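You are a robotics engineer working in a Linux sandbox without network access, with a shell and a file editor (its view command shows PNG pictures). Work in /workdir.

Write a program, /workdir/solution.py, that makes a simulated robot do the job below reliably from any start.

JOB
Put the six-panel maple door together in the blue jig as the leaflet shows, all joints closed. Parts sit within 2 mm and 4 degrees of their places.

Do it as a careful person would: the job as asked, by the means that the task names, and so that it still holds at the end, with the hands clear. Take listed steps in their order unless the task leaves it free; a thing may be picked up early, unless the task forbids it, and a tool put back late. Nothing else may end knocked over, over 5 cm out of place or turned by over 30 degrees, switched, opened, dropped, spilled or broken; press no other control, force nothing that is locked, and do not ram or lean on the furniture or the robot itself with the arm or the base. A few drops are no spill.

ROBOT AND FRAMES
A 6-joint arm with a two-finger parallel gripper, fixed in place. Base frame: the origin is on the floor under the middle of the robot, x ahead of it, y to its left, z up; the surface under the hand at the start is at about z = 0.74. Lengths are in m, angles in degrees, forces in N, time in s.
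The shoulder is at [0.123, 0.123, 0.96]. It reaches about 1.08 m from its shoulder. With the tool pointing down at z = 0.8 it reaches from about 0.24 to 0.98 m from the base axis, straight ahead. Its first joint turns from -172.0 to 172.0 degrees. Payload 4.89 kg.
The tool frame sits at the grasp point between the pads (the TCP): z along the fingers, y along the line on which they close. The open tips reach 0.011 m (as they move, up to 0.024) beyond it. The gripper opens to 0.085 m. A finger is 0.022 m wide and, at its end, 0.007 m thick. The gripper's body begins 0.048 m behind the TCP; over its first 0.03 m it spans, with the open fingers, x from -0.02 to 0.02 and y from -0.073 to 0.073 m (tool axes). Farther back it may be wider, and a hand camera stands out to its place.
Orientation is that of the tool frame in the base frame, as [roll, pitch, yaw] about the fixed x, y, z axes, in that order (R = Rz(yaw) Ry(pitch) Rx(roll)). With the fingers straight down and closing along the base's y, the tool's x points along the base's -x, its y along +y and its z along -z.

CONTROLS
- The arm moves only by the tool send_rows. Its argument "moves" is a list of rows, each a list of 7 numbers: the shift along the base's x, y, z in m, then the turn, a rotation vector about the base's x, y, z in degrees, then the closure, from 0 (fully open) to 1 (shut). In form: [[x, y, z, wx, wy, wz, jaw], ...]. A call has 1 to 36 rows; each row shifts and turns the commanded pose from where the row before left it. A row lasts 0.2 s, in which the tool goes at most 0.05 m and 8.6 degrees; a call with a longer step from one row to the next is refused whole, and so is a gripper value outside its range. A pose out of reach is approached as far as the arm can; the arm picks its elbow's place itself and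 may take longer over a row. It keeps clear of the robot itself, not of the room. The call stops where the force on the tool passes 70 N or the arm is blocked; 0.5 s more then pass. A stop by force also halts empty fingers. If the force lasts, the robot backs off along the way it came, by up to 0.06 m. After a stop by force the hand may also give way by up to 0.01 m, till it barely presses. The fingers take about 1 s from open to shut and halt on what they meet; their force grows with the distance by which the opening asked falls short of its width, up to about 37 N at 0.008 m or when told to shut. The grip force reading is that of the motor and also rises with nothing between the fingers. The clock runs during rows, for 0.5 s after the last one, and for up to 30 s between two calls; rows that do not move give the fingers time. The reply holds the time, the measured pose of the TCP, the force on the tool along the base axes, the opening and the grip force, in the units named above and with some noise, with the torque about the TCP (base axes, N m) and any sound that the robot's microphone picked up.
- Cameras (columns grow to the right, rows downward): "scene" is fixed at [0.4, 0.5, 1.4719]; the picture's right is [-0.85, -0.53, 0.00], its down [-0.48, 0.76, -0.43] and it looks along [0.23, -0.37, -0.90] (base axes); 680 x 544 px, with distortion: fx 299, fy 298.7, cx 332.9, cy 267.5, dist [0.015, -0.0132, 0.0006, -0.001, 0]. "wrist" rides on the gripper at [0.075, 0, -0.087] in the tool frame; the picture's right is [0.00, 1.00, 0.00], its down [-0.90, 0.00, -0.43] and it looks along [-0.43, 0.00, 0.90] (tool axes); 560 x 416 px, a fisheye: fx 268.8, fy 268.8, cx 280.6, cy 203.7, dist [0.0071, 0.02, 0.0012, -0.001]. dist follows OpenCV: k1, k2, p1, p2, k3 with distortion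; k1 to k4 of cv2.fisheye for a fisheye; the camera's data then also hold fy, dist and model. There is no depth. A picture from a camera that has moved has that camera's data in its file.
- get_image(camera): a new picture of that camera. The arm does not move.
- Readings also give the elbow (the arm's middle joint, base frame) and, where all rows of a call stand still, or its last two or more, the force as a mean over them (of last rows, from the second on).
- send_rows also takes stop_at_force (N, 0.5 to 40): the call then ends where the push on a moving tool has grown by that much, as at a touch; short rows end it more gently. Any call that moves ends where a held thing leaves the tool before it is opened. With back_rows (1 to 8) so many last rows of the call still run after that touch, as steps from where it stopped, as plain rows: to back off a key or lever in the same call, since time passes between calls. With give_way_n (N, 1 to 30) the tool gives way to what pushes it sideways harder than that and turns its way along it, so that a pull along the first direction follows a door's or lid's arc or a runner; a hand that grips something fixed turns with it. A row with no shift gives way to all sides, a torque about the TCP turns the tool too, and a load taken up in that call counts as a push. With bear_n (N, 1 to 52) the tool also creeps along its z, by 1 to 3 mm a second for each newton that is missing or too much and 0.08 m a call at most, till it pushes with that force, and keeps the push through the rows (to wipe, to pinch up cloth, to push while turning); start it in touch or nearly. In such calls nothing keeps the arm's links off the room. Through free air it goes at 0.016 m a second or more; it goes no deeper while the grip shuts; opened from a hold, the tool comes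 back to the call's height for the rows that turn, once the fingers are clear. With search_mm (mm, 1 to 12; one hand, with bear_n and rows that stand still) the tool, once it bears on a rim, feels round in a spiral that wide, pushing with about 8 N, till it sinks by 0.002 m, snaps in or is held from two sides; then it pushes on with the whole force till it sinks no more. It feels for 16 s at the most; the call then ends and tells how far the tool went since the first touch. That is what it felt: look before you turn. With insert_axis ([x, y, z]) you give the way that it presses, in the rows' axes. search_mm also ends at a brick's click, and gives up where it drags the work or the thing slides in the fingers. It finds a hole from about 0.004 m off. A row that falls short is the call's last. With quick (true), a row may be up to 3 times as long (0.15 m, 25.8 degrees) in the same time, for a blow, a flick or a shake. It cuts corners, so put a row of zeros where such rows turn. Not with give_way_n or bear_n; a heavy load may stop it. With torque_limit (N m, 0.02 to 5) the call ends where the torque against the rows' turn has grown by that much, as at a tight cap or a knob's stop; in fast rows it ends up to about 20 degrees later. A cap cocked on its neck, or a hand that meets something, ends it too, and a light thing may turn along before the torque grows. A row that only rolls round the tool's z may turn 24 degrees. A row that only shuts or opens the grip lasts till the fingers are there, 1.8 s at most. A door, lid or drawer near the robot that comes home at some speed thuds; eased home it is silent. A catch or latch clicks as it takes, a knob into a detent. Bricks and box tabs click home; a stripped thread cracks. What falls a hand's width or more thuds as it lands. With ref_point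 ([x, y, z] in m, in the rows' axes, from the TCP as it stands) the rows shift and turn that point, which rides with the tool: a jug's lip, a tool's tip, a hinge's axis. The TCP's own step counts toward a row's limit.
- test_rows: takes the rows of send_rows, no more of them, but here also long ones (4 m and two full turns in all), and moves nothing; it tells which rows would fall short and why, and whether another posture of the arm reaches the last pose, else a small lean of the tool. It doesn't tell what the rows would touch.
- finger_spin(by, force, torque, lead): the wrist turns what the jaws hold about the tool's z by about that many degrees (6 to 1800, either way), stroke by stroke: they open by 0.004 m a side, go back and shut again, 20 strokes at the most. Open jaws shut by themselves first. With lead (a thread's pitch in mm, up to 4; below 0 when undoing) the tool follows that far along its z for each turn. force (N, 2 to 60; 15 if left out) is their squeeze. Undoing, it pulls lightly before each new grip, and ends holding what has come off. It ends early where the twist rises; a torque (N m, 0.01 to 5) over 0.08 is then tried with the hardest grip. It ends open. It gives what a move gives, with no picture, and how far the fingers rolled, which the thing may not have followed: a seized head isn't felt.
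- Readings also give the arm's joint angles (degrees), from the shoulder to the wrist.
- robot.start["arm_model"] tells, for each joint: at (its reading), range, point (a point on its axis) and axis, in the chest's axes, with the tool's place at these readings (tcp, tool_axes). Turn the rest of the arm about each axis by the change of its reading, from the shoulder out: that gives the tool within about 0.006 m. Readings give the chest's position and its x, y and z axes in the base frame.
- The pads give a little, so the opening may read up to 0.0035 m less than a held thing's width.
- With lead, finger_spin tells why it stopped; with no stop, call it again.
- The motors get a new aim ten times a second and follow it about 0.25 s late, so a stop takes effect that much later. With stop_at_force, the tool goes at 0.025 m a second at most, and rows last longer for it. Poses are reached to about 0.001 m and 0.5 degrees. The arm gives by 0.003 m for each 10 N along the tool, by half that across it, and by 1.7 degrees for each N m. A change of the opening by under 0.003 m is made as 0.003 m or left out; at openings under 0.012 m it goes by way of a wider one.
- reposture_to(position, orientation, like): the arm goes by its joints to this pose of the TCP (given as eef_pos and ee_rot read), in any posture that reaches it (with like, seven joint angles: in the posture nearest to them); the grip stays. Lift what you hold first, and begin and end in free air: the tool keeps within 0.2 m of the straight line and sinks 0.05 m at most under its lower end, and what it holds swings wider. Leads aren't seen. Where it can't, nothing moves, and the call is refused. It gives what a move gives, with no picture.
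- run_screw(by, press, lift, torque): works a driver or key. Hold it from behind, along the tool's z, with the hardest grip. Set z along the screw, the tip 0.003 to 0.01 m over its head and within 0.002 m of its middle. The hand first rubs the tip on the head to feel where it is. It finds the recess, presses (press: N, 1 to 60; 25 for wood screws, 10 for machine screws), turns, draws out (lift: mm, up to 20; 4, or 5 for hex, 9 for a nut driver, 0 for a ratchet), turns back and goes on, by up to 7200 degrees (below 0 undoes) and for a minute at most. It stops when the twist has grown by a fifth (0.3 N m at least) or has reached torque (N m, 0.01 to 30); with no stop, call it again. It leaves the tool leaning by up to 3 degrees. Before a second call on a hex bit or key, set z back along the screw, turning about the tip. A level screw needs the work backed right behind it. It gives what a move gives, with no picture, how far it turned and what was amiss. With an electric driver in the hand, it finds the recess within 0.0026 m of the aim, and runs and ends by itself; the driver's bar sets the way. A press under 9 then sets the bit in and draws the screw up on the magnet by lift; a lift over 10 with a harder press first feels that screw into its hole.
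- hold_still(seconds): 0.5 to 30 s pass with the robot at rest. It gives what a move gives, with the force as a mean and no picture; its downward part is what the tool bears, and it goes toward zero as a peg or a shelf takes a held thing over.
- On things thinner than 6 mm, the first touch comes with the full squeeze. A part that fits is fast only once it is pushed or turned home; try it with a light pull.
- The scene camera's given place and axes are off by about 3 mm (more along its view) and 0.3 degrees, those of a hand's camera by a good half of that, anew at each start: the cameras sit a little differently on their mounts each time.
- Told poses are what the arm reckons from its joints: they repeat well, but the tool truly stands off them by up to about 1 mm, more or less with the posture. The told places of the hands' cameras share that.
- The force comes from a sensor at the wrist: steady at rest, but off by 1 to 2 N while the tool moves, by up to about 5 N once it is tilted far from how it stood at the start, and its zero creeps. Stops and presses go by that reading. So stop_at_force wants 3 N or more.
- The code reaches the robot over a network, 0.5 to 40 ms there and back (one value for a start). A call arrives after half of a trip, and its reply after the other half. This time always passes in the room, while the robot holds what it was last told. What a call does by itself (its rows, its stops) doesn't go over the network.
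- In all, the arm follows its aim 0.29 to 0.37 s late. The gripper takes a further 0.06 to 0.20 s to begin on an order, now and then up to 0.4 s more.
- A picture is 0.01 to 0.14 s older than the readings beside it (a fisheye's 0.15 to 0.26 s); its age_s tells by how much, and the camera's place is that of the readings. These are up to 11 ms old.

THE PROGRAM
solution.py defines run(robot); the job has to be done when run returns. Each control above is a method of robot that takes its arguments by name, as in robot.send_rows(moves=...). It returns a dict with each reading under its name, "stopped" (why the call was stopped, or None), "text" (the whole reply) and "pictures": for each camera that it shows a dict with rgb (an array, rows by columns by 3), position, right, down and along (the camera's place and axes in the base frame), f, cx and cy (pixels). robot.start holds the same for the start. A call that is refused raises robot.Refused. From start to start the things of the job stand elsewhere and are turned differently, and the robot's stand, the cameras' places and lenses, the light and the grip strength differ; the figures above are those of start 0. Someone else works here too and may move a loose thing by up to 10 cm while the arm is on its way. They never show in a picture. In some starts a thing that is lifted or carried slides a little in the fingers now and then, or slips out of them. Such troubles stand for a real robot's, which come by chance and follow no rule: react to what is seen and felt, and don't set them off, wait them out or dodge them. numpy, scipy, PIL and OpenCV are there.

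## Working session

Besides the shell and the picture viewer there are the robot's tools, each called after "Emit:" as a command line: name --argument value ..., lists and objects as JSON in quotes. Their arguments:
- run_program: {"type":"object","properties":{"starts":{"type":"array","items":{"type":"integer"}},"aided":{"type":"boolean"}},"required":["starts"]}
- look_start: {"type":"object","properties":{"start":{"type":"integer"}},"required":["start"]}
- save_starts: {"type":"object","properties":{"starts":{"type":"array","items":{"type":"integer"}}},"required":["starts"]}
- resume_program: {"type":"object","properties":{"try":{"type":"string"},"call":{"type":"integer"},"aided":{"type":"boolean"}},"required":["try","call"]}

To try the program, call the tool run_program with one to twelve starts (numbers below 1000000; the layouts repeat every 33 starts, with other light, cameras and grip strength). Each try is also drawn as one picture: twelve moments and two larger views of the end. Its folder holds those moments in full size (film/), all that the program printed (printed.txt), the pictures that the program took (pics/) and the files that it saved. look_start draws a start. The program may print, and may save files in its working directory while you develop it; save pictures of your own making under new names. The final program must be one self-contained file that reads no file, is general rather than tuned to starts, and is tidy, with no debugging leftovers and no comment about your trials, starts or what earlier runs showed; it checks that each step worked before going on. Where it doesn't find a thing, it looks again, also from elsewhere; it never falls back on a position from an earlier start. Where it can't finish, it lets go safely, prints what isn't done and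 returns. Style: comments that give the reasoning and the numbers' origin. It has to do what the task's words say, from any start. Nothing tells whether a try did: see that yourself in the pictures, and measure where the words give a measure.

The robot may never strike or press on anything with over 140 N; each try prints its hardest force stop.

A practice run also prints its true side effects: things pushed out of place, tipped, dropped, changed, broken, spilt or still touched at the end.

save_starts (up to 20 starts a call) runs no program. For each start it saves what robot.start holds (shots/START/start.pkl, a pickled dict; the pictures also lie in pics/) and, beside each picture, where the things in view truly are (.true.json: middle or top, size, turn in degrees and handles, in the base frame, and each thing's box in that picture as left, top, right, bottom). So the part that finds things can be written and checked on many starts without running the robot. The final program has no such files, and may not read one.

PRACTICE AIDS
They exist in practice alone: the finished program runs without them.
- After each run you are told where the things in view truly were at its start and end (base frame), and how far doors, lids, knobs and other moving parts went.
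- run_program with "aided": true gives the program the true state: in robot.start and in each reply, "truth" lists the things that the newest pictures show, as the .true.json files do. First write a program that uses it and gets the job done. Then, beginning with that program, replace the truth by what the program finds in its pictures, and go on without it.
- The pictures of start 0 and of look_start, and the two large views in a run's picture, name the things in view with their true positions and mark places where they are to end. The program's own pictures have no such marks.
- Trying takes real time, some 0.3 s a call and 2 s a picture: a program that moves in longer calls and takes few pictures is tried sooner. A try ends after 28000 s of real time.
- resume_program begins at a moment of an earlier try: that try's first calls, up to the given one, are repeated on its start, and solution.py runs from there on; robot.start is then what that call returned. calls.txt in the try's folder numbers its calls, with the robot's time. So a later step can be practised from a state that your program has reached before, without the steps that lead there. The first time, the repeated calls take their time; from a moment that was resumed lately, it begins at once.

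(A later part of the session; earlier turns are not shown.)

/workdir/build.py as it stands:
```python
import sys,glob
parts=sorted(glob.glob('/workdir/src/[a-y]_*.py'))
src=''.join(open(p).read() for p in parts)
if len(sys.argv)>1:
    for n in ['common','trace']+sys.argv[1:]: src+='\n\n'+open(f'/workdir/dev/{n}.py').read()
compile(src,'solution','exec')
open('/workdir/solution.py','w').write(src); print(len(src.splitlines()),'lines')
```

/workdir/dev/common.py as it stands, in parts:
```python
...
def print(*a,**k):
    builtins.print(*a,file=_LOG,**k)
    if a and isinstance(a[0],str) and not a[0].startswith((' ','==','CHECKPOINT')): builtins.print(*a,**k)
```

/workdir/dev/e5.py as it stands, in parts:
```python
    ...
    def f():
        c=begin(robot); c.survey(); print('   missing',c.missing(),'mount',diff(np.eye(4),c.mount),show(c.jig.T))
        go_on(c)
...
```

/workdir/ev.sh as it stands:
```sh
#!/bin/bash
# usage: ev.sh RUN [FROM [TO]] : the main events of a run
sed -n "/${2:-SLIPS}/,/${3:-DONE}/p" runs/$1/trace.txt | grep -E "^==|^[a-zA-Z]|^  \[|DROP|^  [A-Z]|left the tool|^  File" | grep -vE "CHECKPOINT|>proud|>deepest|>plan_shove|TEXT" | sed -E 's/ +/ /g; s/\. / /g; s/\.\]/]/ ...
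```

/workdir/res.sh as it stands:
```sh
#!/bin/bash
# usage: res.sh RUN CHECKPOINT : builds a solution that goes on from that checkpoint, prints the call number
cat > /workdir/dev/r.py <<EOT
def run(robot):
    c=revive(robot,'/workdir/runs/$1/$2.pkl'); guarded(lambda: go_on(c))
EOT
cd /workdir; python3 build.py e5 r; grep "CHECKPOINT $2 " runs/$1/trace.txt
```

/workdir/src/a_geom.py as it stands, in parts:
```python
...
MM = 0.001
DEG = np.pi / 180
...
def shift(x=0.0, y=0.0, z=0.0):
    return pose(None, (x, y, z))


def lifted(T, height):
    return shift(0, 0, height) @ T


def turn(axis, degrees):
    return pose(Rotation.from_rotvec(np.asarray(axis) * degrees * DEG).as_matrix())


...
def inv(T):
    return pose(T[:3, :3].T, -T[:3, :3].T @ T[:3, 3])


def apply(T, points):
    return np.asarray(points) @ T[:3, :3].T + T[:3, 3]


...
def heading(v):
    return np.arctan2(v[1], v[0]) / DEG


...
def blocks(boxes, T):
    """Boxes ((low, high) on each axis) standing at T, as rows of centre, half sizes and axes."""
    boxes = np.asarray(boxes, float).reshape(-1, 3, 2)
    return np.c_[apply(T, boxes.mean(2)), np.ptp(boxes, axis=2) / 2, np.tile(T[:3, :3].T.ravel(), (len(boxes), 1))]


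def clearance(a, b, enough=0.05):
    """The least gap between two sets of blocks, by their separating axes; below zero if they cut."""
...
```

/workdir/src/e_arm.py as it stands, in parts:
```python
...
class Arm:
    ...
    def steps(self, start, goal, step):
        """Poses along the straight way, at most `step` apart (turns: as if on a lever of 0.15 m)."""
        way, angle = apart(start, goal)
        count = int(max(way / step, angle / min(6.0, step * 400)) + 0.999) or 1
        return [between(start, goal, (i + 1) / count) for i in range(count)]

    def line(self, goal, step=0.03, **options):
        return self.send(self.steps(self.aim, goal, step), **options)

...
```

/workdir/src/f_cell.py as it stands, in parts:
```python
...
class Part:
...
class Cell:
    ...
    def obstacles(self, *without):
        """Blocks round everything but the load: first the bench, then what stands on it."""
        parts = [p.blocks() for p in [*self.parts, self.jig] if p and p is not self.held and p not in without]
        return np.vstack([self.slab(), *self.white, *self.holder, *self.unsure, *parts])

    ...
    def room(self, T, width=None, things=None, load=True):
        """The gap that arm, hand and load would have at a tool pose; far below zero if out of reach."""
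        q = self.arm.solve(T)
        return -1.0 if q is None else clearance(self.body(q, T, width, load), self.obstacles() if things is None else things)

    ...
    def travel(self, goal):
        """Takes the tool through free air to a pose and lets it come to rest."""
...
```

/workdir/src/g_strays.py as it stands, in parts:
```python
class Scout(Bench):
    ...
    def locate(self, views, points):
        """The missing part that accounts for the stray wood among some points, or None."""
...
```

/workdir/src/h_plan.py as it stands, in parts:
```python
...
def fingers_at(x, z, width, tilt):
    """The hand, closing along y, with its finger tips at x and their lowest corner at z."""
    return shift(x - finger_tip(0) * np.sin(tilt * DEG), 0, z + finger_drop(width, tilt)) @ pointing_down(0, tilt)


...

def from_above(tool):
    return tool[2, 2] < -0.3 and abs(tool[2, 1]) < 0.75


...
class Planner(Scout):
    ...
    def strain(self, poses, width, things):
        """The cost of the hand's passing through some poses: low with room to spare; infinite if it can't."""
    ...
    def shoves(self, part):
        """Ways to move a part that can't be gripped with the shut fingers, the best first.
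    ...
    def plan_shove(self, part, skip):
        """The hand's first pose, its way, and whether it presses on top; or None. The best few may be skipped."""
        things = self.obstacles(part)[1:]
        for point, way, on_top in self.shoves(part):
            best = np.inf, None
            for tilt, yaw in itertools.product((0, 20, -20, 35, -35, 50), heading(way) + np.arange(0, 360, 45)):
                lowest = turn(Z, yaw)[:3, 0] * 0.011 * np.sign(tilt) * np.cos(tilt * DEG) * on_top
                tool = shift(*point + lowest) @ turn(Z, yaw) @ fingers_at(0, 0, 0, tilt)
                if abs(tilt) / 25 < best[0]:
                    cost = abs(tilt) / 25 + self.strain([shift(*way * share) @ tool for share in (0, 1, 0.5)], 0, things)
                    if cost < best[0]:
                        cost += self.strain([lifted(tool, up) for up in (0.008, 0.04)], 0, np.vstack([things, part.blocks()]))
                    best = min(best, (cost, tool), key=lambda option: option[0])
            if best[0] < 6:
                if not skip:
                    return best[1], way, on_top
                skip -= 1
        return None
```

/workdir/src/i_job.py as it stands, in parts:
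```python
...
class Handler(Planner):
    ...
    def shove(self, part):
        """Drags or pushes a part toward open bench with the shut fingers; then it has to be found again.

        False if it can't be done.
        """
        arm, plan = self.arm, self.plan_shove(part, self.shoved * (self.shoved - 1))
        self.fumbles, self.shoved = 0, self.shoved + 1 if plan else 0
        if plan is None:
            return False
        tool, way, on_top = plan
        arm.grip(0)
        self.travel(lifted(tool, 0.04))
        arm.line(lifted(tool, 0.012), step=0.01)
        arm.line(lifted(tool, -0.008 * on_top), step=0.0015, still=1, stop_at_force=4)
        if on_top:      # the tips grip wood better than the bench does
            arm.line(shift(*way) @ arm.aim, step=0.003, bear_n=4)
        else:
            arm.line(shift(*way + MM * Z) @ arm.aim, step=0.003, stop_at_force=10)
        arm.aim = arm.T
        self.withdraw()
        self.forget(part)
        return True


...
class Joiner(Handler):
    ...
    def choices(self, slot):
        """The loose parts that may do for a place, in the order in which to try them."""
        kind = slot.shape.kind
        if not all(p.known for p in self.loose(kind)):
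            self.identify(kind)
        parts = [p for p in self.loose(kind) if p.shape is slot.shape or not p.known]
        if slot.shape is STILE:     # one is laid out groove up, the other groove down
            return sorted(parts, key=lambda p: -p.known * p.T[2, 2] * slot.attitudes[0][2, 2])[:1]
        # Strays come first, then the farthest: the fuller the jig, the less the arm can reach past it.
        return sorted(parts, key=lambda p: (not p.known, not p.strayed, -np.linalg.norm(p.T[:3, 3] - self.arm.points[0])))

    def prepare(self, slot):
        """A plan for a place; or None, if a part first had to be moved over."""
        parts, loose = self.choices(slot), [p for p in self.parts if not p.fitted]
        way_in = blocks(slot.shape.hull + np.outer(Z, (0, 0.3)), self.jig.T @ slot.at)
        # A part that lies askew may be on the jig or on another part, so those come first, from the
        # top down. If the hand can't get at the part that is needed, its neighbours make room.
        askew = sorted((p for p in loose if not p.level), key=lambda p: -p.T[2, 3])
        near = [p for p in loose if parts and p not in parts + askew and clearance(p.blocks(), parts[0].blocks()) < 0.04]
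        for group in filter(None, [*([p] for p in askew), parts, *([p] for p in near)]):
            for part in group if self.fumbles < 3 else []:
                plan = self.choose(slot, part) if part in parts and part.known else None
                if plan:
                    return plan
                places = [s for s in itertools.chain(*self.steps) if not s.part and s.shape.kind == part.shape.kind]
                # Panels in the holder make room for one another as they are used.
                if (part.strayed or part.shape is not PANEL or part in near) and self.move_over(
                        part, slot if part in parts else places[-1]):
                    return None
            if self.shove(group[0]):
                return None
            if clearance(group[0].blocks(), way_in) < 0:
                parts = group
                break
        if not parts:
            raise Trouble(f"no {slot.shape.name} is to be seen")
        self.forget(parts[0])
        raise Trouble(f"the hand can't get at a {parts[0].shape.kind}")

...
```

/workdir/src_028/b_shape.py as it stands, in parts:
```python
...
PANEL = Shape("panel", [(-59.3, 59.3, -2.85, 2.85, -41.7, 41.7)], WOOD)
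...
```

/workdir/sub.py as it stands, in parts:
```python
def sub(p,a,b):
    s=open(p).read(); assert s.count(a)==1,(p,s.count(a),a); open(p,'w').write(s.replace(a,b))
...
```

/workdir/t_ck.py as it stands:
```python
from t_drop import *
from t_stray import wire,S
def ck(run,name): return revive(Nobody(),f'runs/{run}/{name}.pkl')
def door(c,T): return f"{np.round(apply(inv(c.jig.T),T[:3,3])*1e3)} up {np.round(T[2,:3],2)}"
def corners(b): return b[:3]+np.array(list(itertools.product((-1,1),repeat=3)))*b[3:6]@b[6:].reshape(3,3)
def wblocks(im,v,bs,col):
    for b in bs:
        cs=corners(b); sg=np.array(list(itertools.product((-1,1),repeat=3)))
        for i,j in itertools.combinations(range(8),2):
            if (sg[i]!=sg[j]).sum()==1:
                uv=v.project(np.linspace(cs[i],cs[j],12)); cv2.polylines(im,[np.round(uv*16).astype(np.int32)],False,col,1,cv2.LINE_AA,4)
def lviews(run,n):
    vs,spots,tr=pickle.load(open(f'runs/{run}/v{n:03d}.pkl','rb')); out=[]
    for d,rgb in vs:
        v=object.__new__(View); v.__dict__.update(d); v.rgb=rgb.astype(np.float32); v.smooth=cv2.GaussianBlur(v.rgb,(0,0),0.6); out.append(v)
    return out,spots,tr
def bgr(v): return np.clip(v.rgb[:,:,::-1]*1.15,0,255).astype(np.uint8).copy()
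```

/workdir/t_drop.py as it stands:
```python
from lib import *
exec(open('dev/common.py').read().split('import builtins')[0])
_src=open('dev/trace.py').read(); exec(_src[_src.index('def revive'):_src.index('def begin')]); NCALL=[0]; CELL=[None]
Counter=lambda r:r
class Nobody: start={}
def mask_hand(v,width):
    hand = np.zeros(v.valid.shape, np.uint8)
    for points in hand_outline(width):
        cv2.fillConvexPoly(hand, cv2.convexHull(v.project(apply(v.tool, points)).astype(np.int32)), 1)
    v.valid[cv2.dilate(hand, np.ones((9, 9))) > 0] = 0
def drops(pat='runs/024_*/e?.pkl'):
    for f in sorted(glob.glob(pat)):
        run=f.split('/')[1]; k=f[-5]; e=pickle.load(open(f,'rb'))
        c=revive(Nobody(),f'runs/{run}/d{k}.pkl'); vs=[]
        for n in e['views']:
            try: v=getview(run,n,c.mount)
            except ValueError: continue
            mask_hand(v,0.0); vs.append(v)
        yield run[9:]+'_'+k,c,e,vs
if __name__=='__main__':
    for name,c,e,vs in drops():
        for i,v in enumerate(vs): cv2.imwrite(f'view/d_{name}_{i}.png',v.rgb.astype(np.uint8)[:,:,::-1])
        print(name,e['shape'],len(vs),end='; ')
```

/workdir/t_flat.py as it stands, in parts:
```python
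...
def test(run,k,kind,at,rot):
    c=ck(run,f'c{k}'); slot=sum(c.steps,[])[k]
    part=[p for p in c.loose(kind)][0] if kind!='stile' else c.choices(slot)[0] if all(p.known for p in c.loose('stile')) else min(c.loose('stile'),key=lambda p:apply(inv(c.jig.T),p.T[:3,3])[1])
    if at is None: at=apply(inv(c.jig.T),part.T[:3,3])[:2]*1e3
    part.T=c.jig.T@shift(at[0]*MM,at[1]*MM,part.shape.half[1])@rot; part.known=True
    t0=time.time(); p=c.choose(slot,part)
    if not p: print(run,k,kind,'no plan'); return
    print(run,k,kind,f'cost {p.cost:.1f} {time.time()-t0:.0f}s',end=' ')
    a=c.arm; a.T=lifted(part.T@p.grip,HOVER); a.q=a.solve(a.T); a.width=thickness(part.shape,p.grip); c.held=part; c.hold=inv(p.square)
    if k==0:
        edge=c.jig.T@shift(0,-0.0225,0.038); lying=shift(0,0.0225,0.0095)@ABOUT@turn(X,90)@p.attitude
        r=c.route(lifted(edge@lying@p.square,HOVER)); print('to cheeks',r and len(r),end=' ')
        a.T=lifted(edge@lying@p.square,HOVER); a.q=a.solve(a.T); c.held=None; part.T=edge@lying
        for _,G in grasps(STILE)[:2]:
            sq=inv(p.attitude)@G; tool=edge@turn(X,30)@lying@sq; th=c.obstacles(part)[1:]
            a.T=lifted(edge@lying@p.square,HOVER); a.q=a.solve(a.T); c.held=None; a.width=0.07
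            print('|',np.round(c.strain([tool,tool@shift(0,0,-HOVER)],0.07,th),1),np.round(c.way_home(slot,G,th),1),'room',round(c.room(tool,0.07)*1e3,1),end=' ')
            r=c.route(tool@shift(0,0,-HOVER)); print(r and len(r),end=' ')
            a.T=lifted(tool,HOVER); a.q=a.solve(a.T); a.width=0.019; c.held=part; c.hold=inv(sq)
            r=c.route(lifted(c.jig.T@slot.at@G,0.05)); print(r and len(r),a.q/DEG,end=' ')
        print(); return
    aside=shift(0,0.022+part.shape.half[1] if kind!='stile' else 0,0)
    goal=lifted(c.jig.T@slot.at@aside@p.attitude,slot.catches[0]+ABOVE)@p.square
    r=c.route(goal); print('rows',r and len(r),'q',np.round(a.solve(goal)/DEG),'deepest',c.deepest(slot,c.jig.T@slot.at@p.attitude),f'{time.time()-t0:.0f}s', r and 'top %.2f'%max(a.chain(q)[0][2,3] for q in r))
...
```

```bash
cd /workdir && sed -i 's/parts\[0\].blocks()) < 0.04\]/parts[0].blocks()) < 0.03]/' src/i_job.py && cat > t_prep.py <<'EOF'
from t_ck import *
run='028_start106'
c=ck(run,'l035'); vs,spots,tr=lviews(run,35); p=c.locate(vs,np.repeat(spots,3,0)); print(door(c,p.T),p.level,p.strayed,len(c.holder))
c=ck(run,'l164'); vs,spots,tr=lviews(run,164); p=c.locate(vs,np.repeat(spots,3,0)); print(door(c,p.T),p.level,p.strayed); c.parts.append(p)
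c.shoved=c.fumbles=0
Joiner.identify=lambda s,k:print('identify',k)
plan=c.prepare(c.steps[0][0]); print(plan.part.shape.name,plan.cost)
EOF
python3 t_prep.py; ./ev.sh 028_start111 | tail -32
```

```text
[-417.  151.   50.] up [ 0. -0.  1.] True False 6
[-14. 141.  23.] up [-0. -0.  1.] True True
stile 0.0
 [820] <move_over False 3s
 [820] >shove panel [29 19 53] up [-0.01 -0.01 1 ]
 [820] <plan_shove ('[-50 42 67] up [-0.57 0 -0.82]', array([60., -2., 0]), False) 6s
 [826] >forget panel [29 19 53] up [-0.01 -0.01 1 ]
 [826] >search_door [29 19 53]
 [837] LOCATE ['panel'] 5 views at [69 64 56] -> panel [75 58 12] up [-0.03 -0.98 -0.2 ] err [0.1 0.1 -0.5] tilt 102 17s
 [837] >move_over panel [75 58 12] up [-0.03 -0.98 -0.2 ]
 [837] <move_over False 0s
 [837] >shove panel [75 58 12] up [-0.03 -0.98 -0.2 ]
 [837] <plan_shove ('[75 57 41] up [-0.34 0 -0.94]', array([-7., 80., -0]), True) 0s
 [843] >forget panel [75 58 12] up [-0.03 -0.98 -0.2 ]
 [843] >search_door [75 58 12]
 [855] LOCATE ['panel'] 5 views at [74 88 53] -> panel [72 82 9] up [-0.01 0.99 0.15] err [-0.3 -0.5 -0.6] tilt 99 17s
 [855] >move_over panel [72 82 9] up [-0.01 0.99 0.15]
 [855] <move_over False 0s
 [855] >shove panel [72 82 9] up [-0.01 0.99 0.15]
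 [855] <plan_shove ('[72 60 41] up [-0.34 0 -0.94]', array([-56., 57., -0]), True) 0s
 [861] >forget panel [72 82 9] up [-0.01 0.99 0.15]
 [861] >search_door [72 82 9]
 [874] LOCATE ['panel'] 5 views at [38 126 52] -> panel [31 122 3] up [-0 1 -0] level err [-0.3 -0.6 -0.4] tilt 90 17s
 [874] >pick panel [31 122 3] up [-0 1 -0] cost 7.8 open 85 tool z [0 -0 -1] y [-0.02 -1 0 ]
 [891] <deepest 26.0 0s
 [912] <proud [0.6 0.1] 0s
== 13 upper panel
 [912] >pick panel [-325 230 49] up [0 0 1] cost 0.0 open 24 tool z [0 -0 -1] y [-0.25 -0.97 0 ]
 [923] <deepest 0.0 0s
 [951] <proud [-0.8 -0.9] 0s
== 14 top stile
 [951] >pick stile [-5 258 22] up [0 -0 -1] cost 0.0 open 37 tool z [0 -0 -1] y [-0.15 -0.99 0 ]
 [967] <deepest 0.0 0s
 [989] <proud [0.1 -0.5] 0s
DONE
```

```bash
cd /workdir && cat > t_sh2.py <<'EOF'
from t_ck import *
run='028_start111'
for n in sorted(int(f[-7:-4]) for f in glob.glob(f'runs/{run}/l*.pkl')):
    if not 680<n<825: continue
    c=ck(run,f'l{n:03d}'); vs,spots,tr=lviews(run,n); part=c.locate(vs,np.repeat(spots,3,0))
    if not part: continue
    c.parts.append(part); D=inv(c.jig.T)
    t0=time.time(); s=c.plan_shove(part,0)
    print(n,door(c,part.T),'SHOVE',s if s is None else (np.round(apply(D,s[0][:3,3])*1e3),np.round(D[:3,:3]@s[0][:3,2],2),np.round(D[:3,:3]@s[1]*1e3),s[2]),f'{time.time()-t0:.0f}s',flush=True)
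EOF
timeout 550 python3 t_sh2.py
```

```text
690 [-83.  24.  53.] up [ 0. -0.  1.] SHOVE None 0s
708 [-30.  23.  53.] up [-0.   -0.01  1.  ] SHOVE (array([-109.,   40.,   67.]), array([-0.03, -0.57, -0.82]), array([60., -3.,  0.]), False) 27s
727 [23. 19. 53.] up [-0.   -0.01  1.  ] SHOVE (array([-55.,  39.,  67.]), array([-0.04, -0.57, -0.82]), array([60., -4.,  0.]), False) 29s
738 [23. 19. 53.] up [-0.   -0.01  1.  ] SHOVE (array([-55.,  39.,  67.]), array([-0.04, -0.57, -0.82]), array([60., -4.,  0.]), False) 29s
754 [74. 17. 53.] up [-0.   -0.01  1.  ] SHOVE (array([155.,  36.,  65.]), array([-0.05, -0.76, -0.64]), array([-60.,   4.,  -0.]), False) 24s
772 [30. 19. 53.] up [-0.01 -0.01  1.  ] SHOVE (array([-49.,  43.,  67.]), array([-0.03, -0.57, -0.82]), array([60., -3.,  0.]), False) 27s
791 [-47.  22.  53.] up [-0.   -0.01  1.  ] SHOVE (array([-126.,   38.,   67.]), array([-0.01, -0.57, -0.82]), array([60., -2.,  0.]), False) 27s
808 [29. 19. 53.] up [-0.   -0.01  1.  ] SHOVE (array([-50.,  42.,  67.]), array([-0.02, -0.57, -0.82]), array([60., -2.,  0.]), False) 29s
820 [29. 19. 53.] up [-0.01 -0.01  1.  ] SHOVE (array([-50.,  42.,  67.]), array([-0.02, -0.57, -0.82]), array([60., -2.,  0.]), False) 29s
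```

```bash
cd /workdir && cat > t_sh3.py <<'EOF'
from t_ck import *
run='028_start111'
for n,at in ((690,(-83,24,53)),(727,(23,19,53))):
    c=ck(run,f'l{n:03d}'); part=Part(PANEL,c.jig.T@shift(*np.array(at)*MM),False); c.parts.append(part); D=inv(c.jig.T)
    things=c.obstacles(part)[1:]; print('gap',clearance(part.blocks(),things),[(p.shape.name,np.round(apply(D,p.T[:3,3])*1e3)) for p in c.parts if clearance(part.blocks(),p.blocks())<0])
    sh=c.shoves(part); print(len(sh))
    for point,way,on_top in sh[:4]:
        print(np.round(apply(D,point)*1e3),np.round(D[:3,:3]@way*1e3),on_top)
        if not on_top: continue
        for tilt,yaw in itertools.product((20,35,50,60,70,-35,-50,-60,-70),(90,-90)):
            yaw=yaw+heading(c.jig.T[:3,0])
            lowest = turn(Z, yaw)[:3, 0] * 0.011 * np.sign(tilt) * np.cos(tilt * DEG) * on_top
            tool = shift(*point + lowest) @ turn(Z, yaw) @ fingers_at(0, 0, 0, tilt)
            if (D@tool)[1,2]>0: continue
            print('   ',tilt,round(yaw),np.round((D@tool)[:3,3]*1e3),[round(c.room(shift(*way*s)@tool,0,things)*1e3,1) for s in (0,.5,1)],c.strain([shift(*way*s)@tool for s in (0,.5,1)],0,things),c.strain([lifted(tool, up) for up in (0.008, 0.04)], 0, np.vstack([things, part.blocks()])))
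EOF
timeout 550 python3 t_sh3.py
```

```text
gap -0.028850000000000115 [('panel', array([-83.,  24.,  53.]))]
0
gap 0.00019999999999996756 [('panel', array([23., 19., 53.]))]
444
[23. 19. 95.] [ 60. 104.  -0.] True
    20 0 [ 23.  17. 121.] [np.float64(-6.6), np.float64(2.0), np.float64(47.4)] inf inf
    35 0 [ 23.  24. 121.] [np.float64(-2.4), np.float64(40.8), 50.0] inf inf
    50 0 [ 23.  30. 119.] [-1000.0, np.float64(46.8), 50.0] inf inf
    60 0 [ 23.  34. 116.] [-1000.0, np.float64(37.7), np.float64(38.5)] inf inf
    70 0 [ 23.  38. 113.] [-1000.0, -1000.0, np.float64(-8.5)] inf inf
    -35 180 [ 23.  24. 121.] [np.float64(-2.4), np.float64(42.9), 50.0] inf inf
    -50 180 [ 23.  30. 119.] [np.float64(1.5), np.float64(46.8), 50.0] 2.77104022908389 inf
    -60 180 [ 23.  34. 116.] [np.float64(4.6), np.float64(37.9), np.float64(28.5)] 1.1996746325128025 inf
    -70 180 [ 23.  38. 113.] [np.float64(-11.5), np.float64(-11.3), np.float64(-8.5)] inf inf
[23. 19. 95.] [ 31. 116.  -0.] True
    20 0 [ 23.  17. 121.] [np.float64(-6.6), np.float64(8.0), 50.0] inf inf
    35 0 [ 23.  24. 121.] [np.float64(-2.4), np.float64(46.8), 50.0] inf inf
    50 0 [ 23.  30. 119.] [-1000.0, 50.0, 50.0] inf inf
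    60 0 [ 23.  34. 116.] [-1000.0, np.float64(37.5), np.float64(37.9)] inf inf
    70 0 [ 23.  38. 113.] [-1000.0, -1000.0, np.float64(7.4)] inf inf
    -35 180 [ 23.  24. 121.] [np.float64(-2.4), np.float64(48.9), 50.0] inf inf
    -50 180 [ 23.  30. 119.] [np.float64(1.5), 50.0, 50.0] 2.77104022908389 inf
    -60 180 [ 23.  34. 116.] [np.float64(4.6), np.float64(36.5), np.float64(28.5)] 1.1996746325128025 inf
    -70 180 [ 23.  38. 113.] [np.float64(-11.5), np.float64(-11.5), np.float64(7.4)] inf inf
[23. 19. 95.] [  0. 120.  -0.] True
    20 0 [ 23.  17. 121.] [np.float64(-6.6), np.float64(18.7), 50.0] inf inf
    35 0 [ 23.  24. 121.] [np.float64(-2.4), 50.0, 50.0] inf inf
    50 0 [ 23.  30. 119.] [-1000.0, 50.0, 50.0] inf inf
    60 0 [ 23.  34. 116.] [-1000.0, -1000.0, np.float64(37.3)] inf inf
    70 0 [ 23.  38. 113.] [-1000.0, -1000.0, -1000.0] inf inf
    -35 180 [ 23.  24. 121.] [np.float64(-2.4), 50.0, 50.0] inf inf
    -50 180 [ 23.  30. 119.] [np.float64(1.5), 50.0, 50.0] 2.77104022908389 inf
    -60 180 [ 23.  34. 116.] [np.float64(4.6), np.float64(36.7), np.float64(28.5)] 1.1996746325128025 inf
    -70 180 [ 23.  38. 113.] [np.float64(-11.5), np.float64(-11.6), np.float64(7.7)] inf inf
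[23. 19. 95.] [-31. 116.  -0.] True
    20 0 [ 23.  17. 121.] [np.float64(-6.6), np.float64(28.9), -1000.0] inf inf
    35 0 [ 23.  24. 121.] [np.float64(-2.4), np.float64(48.9), -1000.0] inf inf
    50 0 [ 23.  30. 119.] [-1000.0, -1000.0, -1000.0] inf inf
    60 0 [ 23.  34. 116.] [-1000.0, -1000.0, -1000.0] inf inf
    70 0 [ 23.  38. 113.] [-1000.0, -1000.0, -1000.0] inf inf
    -35 180 [ 23.  24. 121.] [np.float64(-2.4), np.float64(48.9), 50.0] inf inf
    -50 180 [ 23.  30. 119.] [np.float64(1.5), 50.0, 50.0] 2.77104022908389 inf
    -60 180 [ 23.  34. 116.] [np.float64(4.6), np.float64(37.2), np.float64(28.5)] 1.1996746325128025 inf
    -70 180 [ 23.  38. 113.] [np.float64(-11.5), np.float64(-11.7), np.float64(4.6)] inf inf
```

```bash
cd /workdir && cat > /tmp/e.py <<'EOF'
from sub import *
sub('src/h_plan.py','''            for tilt, yaw in itertools.product((0, 20, -20, 35, -35, 50), heading(way) + np.arange(0, 360, 45)):
''','''            for tilt, yaw in itertools.product((0, 20, -20, 35, -35, 55, -55), heading(way) + np.arange(0, 360, 45)):
''')
sub('src/h_plan.py','''                        cost += self.strain([lifted(tool, up) for up in (0.008, 0.04)], 0, np.vstack([things, part.blocks()]))
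''','''                        cost += self.strain(closing_in(tool), 0, np.vstack([things, part.blocks()]))
''')
sub('src/h_plan.py','''def from_above(tool):''','''def closing_in(tool):
    """The poses by which shut fingers come to a touch: first along themselves, then straight down."""
    return [lifted(tool, 0.008) @ shift(0, 0, -back) for back in (0.04, 0)]


def from_above(tool):''')
sub('src/i_job.py','''        self.travel(lifted(tool, 0.04))
        arm.line(lifted(tool, 0.012), step=0.01)
        arm.line(lifted(tool, -0.008 * on_top), step=0.0015, still=1, stop_at_force=4)
        if on_top:      # the tips grip wood better than the bench does
            arm.line(shift(*way) @ arm.aim, step=0.003, bear_n=4)
''','''        far, close = closing_in(tool)
        self.travel(far)
        if arm.line(close, step=0.005, stop_at_force=4):
            arm.line(lifted(tool, -0.008 * on_top), step=0.0015, still=1, stop_at_force=4)
        if on_top:      # the tips grip wood better than the bench does
            arm.line(shift(*way) @ arm.aim, step=0.003, bear_n=4, insert_axis=[0, 0, -1])
''')
EOF
PYTHONPATH=. python3 /tmp/e.py && sed -i 's/680<n<825/n in (708,727,754)/' t_sh2.py && timeout 550 python3 t_sh2.py; ./res.sh 028_start111 l727; cat dev/r.py
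```

```text
708 [-30.  23.  53.] up [-0.   -0.01  1.  ] SHOVE (array([-29.,  38., 118.]), array([-0.04, -0.82, -0.57]), array([  6., 120.,  -0.]), True) 2s
727 [23. 19. 53.] up [-0.   -0.01  1.  ] SHOVE (array([-55.,  44.,  64.]), array([-0.06, -0.82, -0.57]), array([60., -4.,  0.]), False) 38s
754 [74. 17. 53.] up [-0.   -0.01  1.  ] SHOVE (array([155.,  38.,  64.]), array([-0.06, -0.82, -0.57]), array([-60.,   4.,  -0.]), False) 30s
2316 lines
CHECKPOINT l727 call 727 clock 1622.5
def run(robot):
    c=revive(robot,'/workdir/runs/028_start111/l727.pkl'); guarded(lambda: go_on(c))
```

```bash
cd /workdir && sed -i 's/return \[lifted(tool, 0.008) @ shift(0, 0, -back)/return [lifted(tool, 0.005) @ shift(0, 0, -back)/' src/h_plan.py && sed -i 's/n in (708,727,754)/n in (727,754)/' t_sh2.py && timeout 550 python3 t_sh2.py; ./res.sh 028_start111 l727
```

```text
727 [23. 19. 53.] up [-0.   -0.01  1.  ] SHOVE (array([ -5.,  35., 118.]), array([-0.06, -0.82, -0.57]), array([  9., 120.,  -0.]), True) 1s
754 [74. 17. 53.] up [-0.   -0.01  1.  ] SHOVE (array([155.,  38.,  64.]), array([-0.06, -0.82, -0.57]), array([-60.,   4.,  -0.]), False) 29s
2316 lines
CHECKPOINT l727 call 727 clock 1622.5
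```

Emit:
resume_program --try "028_start111" --call 727 --aided true

```text
start 111: the program ran to its end; ended at 2205 s after 207 calls; force stops 0; side effects: none; picture: runs/032_start111/film.png
truly, at the start (base frame, m): maple stile middle [0.62, 0.199, 0.762], turned -86.0 degrees; maple stile middle [0.536, 0.197, 0.762], turned -86.0 degrees; end rail middle [0.536, 0.602, 0.749], turned 3.0 degrees; middle rail middle [0.614, 0.614, 0.749], turned -6.0 degrees; middle rail middle [0.709, 0.601, 0.749], turned -12.0 degrees; end rail middle [0.815, 0.638, 0.749], turned -12.0 degrees; door panel middle [0.511, -0.123, 0.79], turned -105.0 degrees; door panel middle [0.549, -0.133, 0.79], turned -105.0 degrees; door panel middle [0.588, -0.143, 0.79], turned -105.0 degrees; door panel middle [0.627, -0.153, 0.79], turned -105.0 degrees; door panel middle [0.665, -0.163, 0.79], turned -105.0 degrees; door panel middle [0.704, -0.173, 0.79], turned -105.0 degrees; maple muntin middle [0.917, -0.01, 0.755], turned 164.0 degrees; maple muntin middle [0.789, -0.304, 0.755], turned 55.0 degrees; maple muntin middle [0.656, -0.267, 0.755], turned 4.0 degrees
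truly, at the end (base frame, m): maple stile middle [0.74, 0.199, 0.774], turned -90.0 degrees; maple stile middle [0.739, 0.199, 0.979], turned 90.0 degrees; end rail middle [0.74, 0.417, 0.877], turned -90.0 degrees; middle rail middle [0.74, 0.272, 0.877], turned 90.0 degrees; middle rail middle [0.74, 0.127, 0.877], turned 90.0 degrees; end rail middle [0.74, -0.018, 0.877], turned 90.0 degrees; door panel middle [0.739, 0.344, 0.924], turned -90.0 degrees; door panel middle [0.74, 0.199, 0.924], turned -90.0 degrees; door panel middle [0.74, 0.054, 0.829], turned -90.0 degrees; door panel middle [0.74, 0.344, 0.829], turned -90.0 degrees; door panel middle [0.739, 0.2, 0.829], turned -90.0 degrees; door panel middle [0.603, 0.252, 0.743], turned -48.0 degrees; maple muntin middle [0.566, 0.109, 0.749], turned -94.0 degrees; maple muntin middle [0.74, 0.2, 0.876], turned 90.0 degrees; maple muntin middle [0.74, 0.344, 0.876], turned 90.0 degrees
a move was refused: row 1 steps farther than a row can; nothing moved; trying again
DONE
```

```bash
cd /workdir && ./ev.sh 032_start111 "CHECKPOINT" | head -60; echo; ./ev.sh 028_start111 "== 9" "\[727\]" | head -50
```

```text
== 12 upper panel
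 [727] >search_door [-30 23 53]
a move was refused: row 1 steps farther than a row can; nothing moved
 [728] >search_door [-30 23 53]
 [739] LOCATE ['stile', 'panel'] 5 views at [16 105 52] -> panel [52 136 3] up [-0 1 -0] level err [-0.8 -0.7 -0.4] tilt 90 27s
 [748] LOCATE ['stile', 'panel'] 5 views at [-15 75 54] -> panel [-2 79 12] up [-0 -1 -0.08] err [0.2 -0.6 -0.6] tilt 95 25s
 [757] LOCATE ['stile'] 5 views at [47 141 50] -> None 30s
 [766] LOCATE ['stile'] 5 views at [-80 153 52] -> stile [45 250 9] up [0 -1 0] level err [-3.6 49.9 0.3] tilt 90 32s
 [766] >move_over panel [-2 80 12] up [0 -1 -0.08]
 [766] <move_over False 0s
 [766] >shove panel [-2 80 12] up [0 -1 -0.08]
 [766] <plan_shove ('[-2 80 38] up [0 0 -1]', array([-12., 48., -0]), True) 1s
 [772] >forget panel [-2 80 12] up [0 -1 -0.08]
 [772] >search_door [-2 80 12]
 [784] LOCATE ['stile', 'panel'] 5 views at [-2 138 51] -> panel [-11 115 8] up [0.06 1 -0.05] err [-0.6 -0.3 -1.2] tilt 87 34s
 [795] LOCATE ['stile'] 5 views at [-41 226 48] -> stile [-6 247 9] up [0 1 0] level err [-0.8 -0.2 0.3] tilt 90 31s
 [795] >pick panel [-12 116 8] up [0.06 1 -0.05] cost 7.8 open 85 tool z [0.06 0.05 -1 ] y [0.01 -1 -0.05]
 [811] <deepest 26.0 0s
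 [855] <proud [-0.1 -0.7] 0s
== 13 upper panel
 [855] >pick panel [-324 229 49] up [0 0 1] cost 0.0 open 24 tool z [0 -0 -1] y [-0.25 -0.97 0 ]
 [866] <deepest 0.0 0s
 [892] <proud [-0.2 -0.2] 0s
== 14 top stile
 [894] >pick stile [-7 247 9] up [0 1 0] cost 5.5 open 63 tool z [0 -0 -1] y [-0.07 1 -0 ]
 [910] <deepest 0.0 0s
 [933] <proud [0.5 -0.8] 0s
DONE

== 9 muntin
 [532] >pick muntin [-505 -50 15] up [0 0 1] cost 0.7 open 37 tool z [0 -0 -1] y [-0.58 -0.82 0 ]
 [544] <deepest 6.0 0s
 [572] <proud [-0.2 -0.5] 0s
== 10 muntin
 [572] >pick muntin [-467 83 15] up [0 0 1] cost 0.9 open 37 tool z [0 -0 -1] y [-1 -0.07 -0 ]
 [585] <deepest 8.0 0s
 [614] <proud [-0.4 -0.5] 0s
== 11 upper panel
 [614] >pick panel [-344 152 49] up [0 0 1] cost 0.0 open 24 tool z [0 -0 -1] y [-0.25 -0.97 0 ]
 [626] <deepest 0.0 0s
 [663] <proud [0.2 0.2] 0s
== 12 upper panel
 [663] >pick panel [-333 191 49] up [0 0 1] cost 0.0 open 24 tool z [0 -0 -1] y [-0.25 -0.97 0 ]
 [674] DROP panel at [0.7142, 0.1995, 1.0878]
the part has slipped out of the fingers
 [675] >forget panel [-1 25 308] up [-0 0 1]
 [676] >search_door [-1 25 308]
 [683] LOCATE ['panel'] 3 views at [-1 0 199] -> None 8s
 [690] LOCATE ['panel'] 3 views at [-72 46 54] -> panel [-83 24 53] up [-0 -0 1] err [-0 -0.8 -0.8] tilt 0 12s
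 [690] >move_over panel [-83 24 53] up [-0 -0 1]
 [690] <move_over False 4s
 [690] >shove panel [-83 24 53] up [-0 -0 1]
 [690] <plan_shove ('[-162 39 68] up [-0.57 0 -0.82]', array([60., -1., 0]), False) 6s
 [697] >forget panel [-83 24 53] up [-0 -0 1]
 [697] >search_door [-83 24 53]
 [708] LOCATE ['panel'] 5 views at [-42 39 60] -> panel [-30 23 53] up [-0 -0.01 1 ] err [-0.1 -0.9 -1.1] tilt 0 17s
 [708] >move_over panel [-30 23 53] up [-0 -0.01 1 ]
 [708] <move_over False 3s
 [708] >shove panel [-30 23 53] up [-0 -0.01 1 ]
 [708] <plan_shove ('[-109 40 67] up [-0.57 0 -0.82]', array([60., -3., 0]), False) 5s
 [715] >forget panel [-30 23 53] up [-0 -0.01 1 ]
 [715] >search_door [-30 23 53]
```

View /workdir/runs/032_start111/film.png

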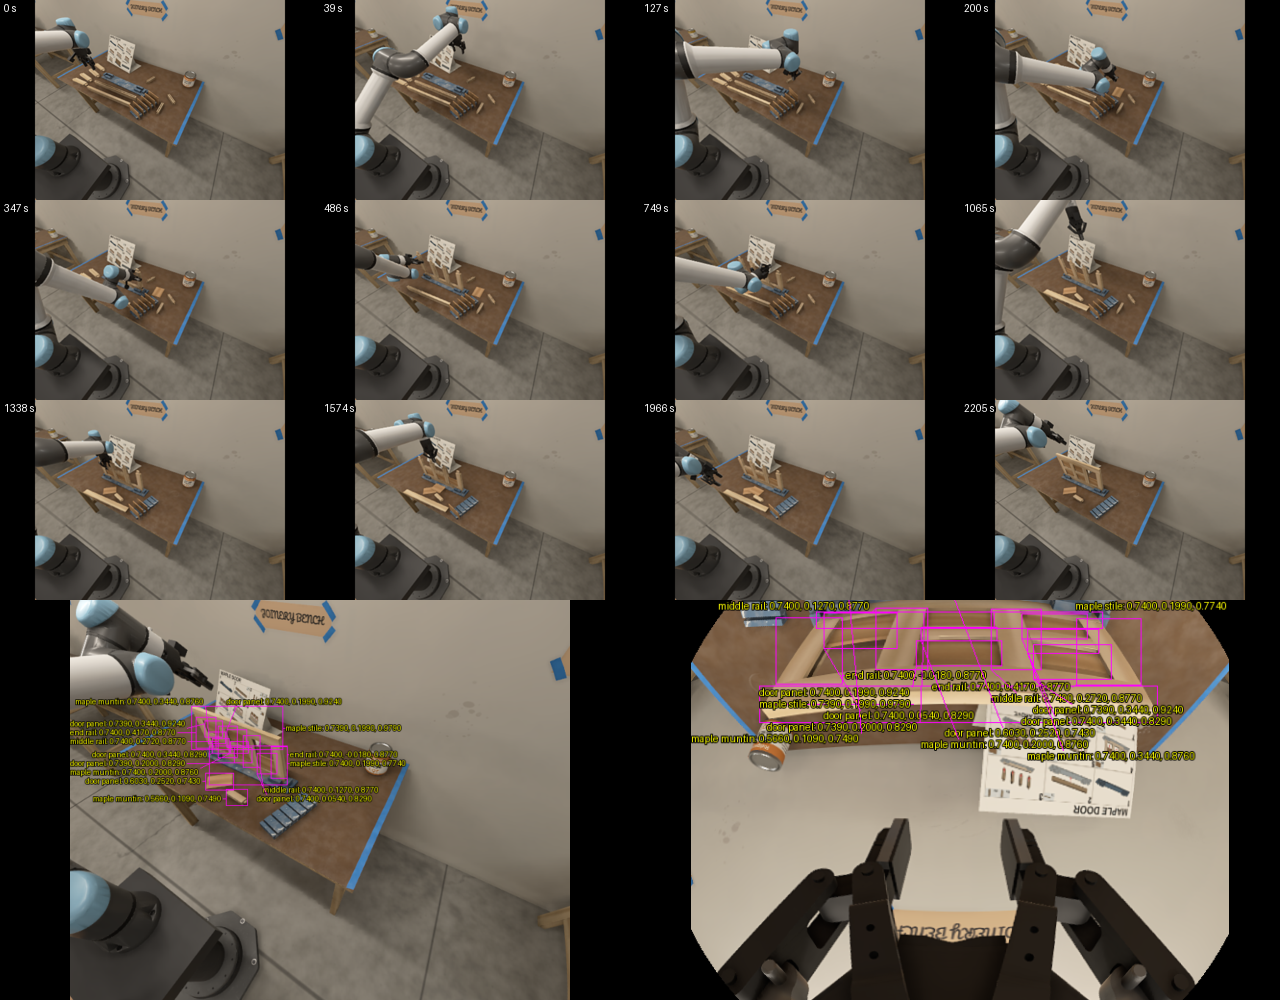

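```bash
cd /workdir && python3 build.py e5 drop e8 && rm -rf src_033 && cp -r src src_033 && df -h /workdir | tail -1
```

```text
2367 lines
/dev/vda        252G  8.1G   74G  10% /
```

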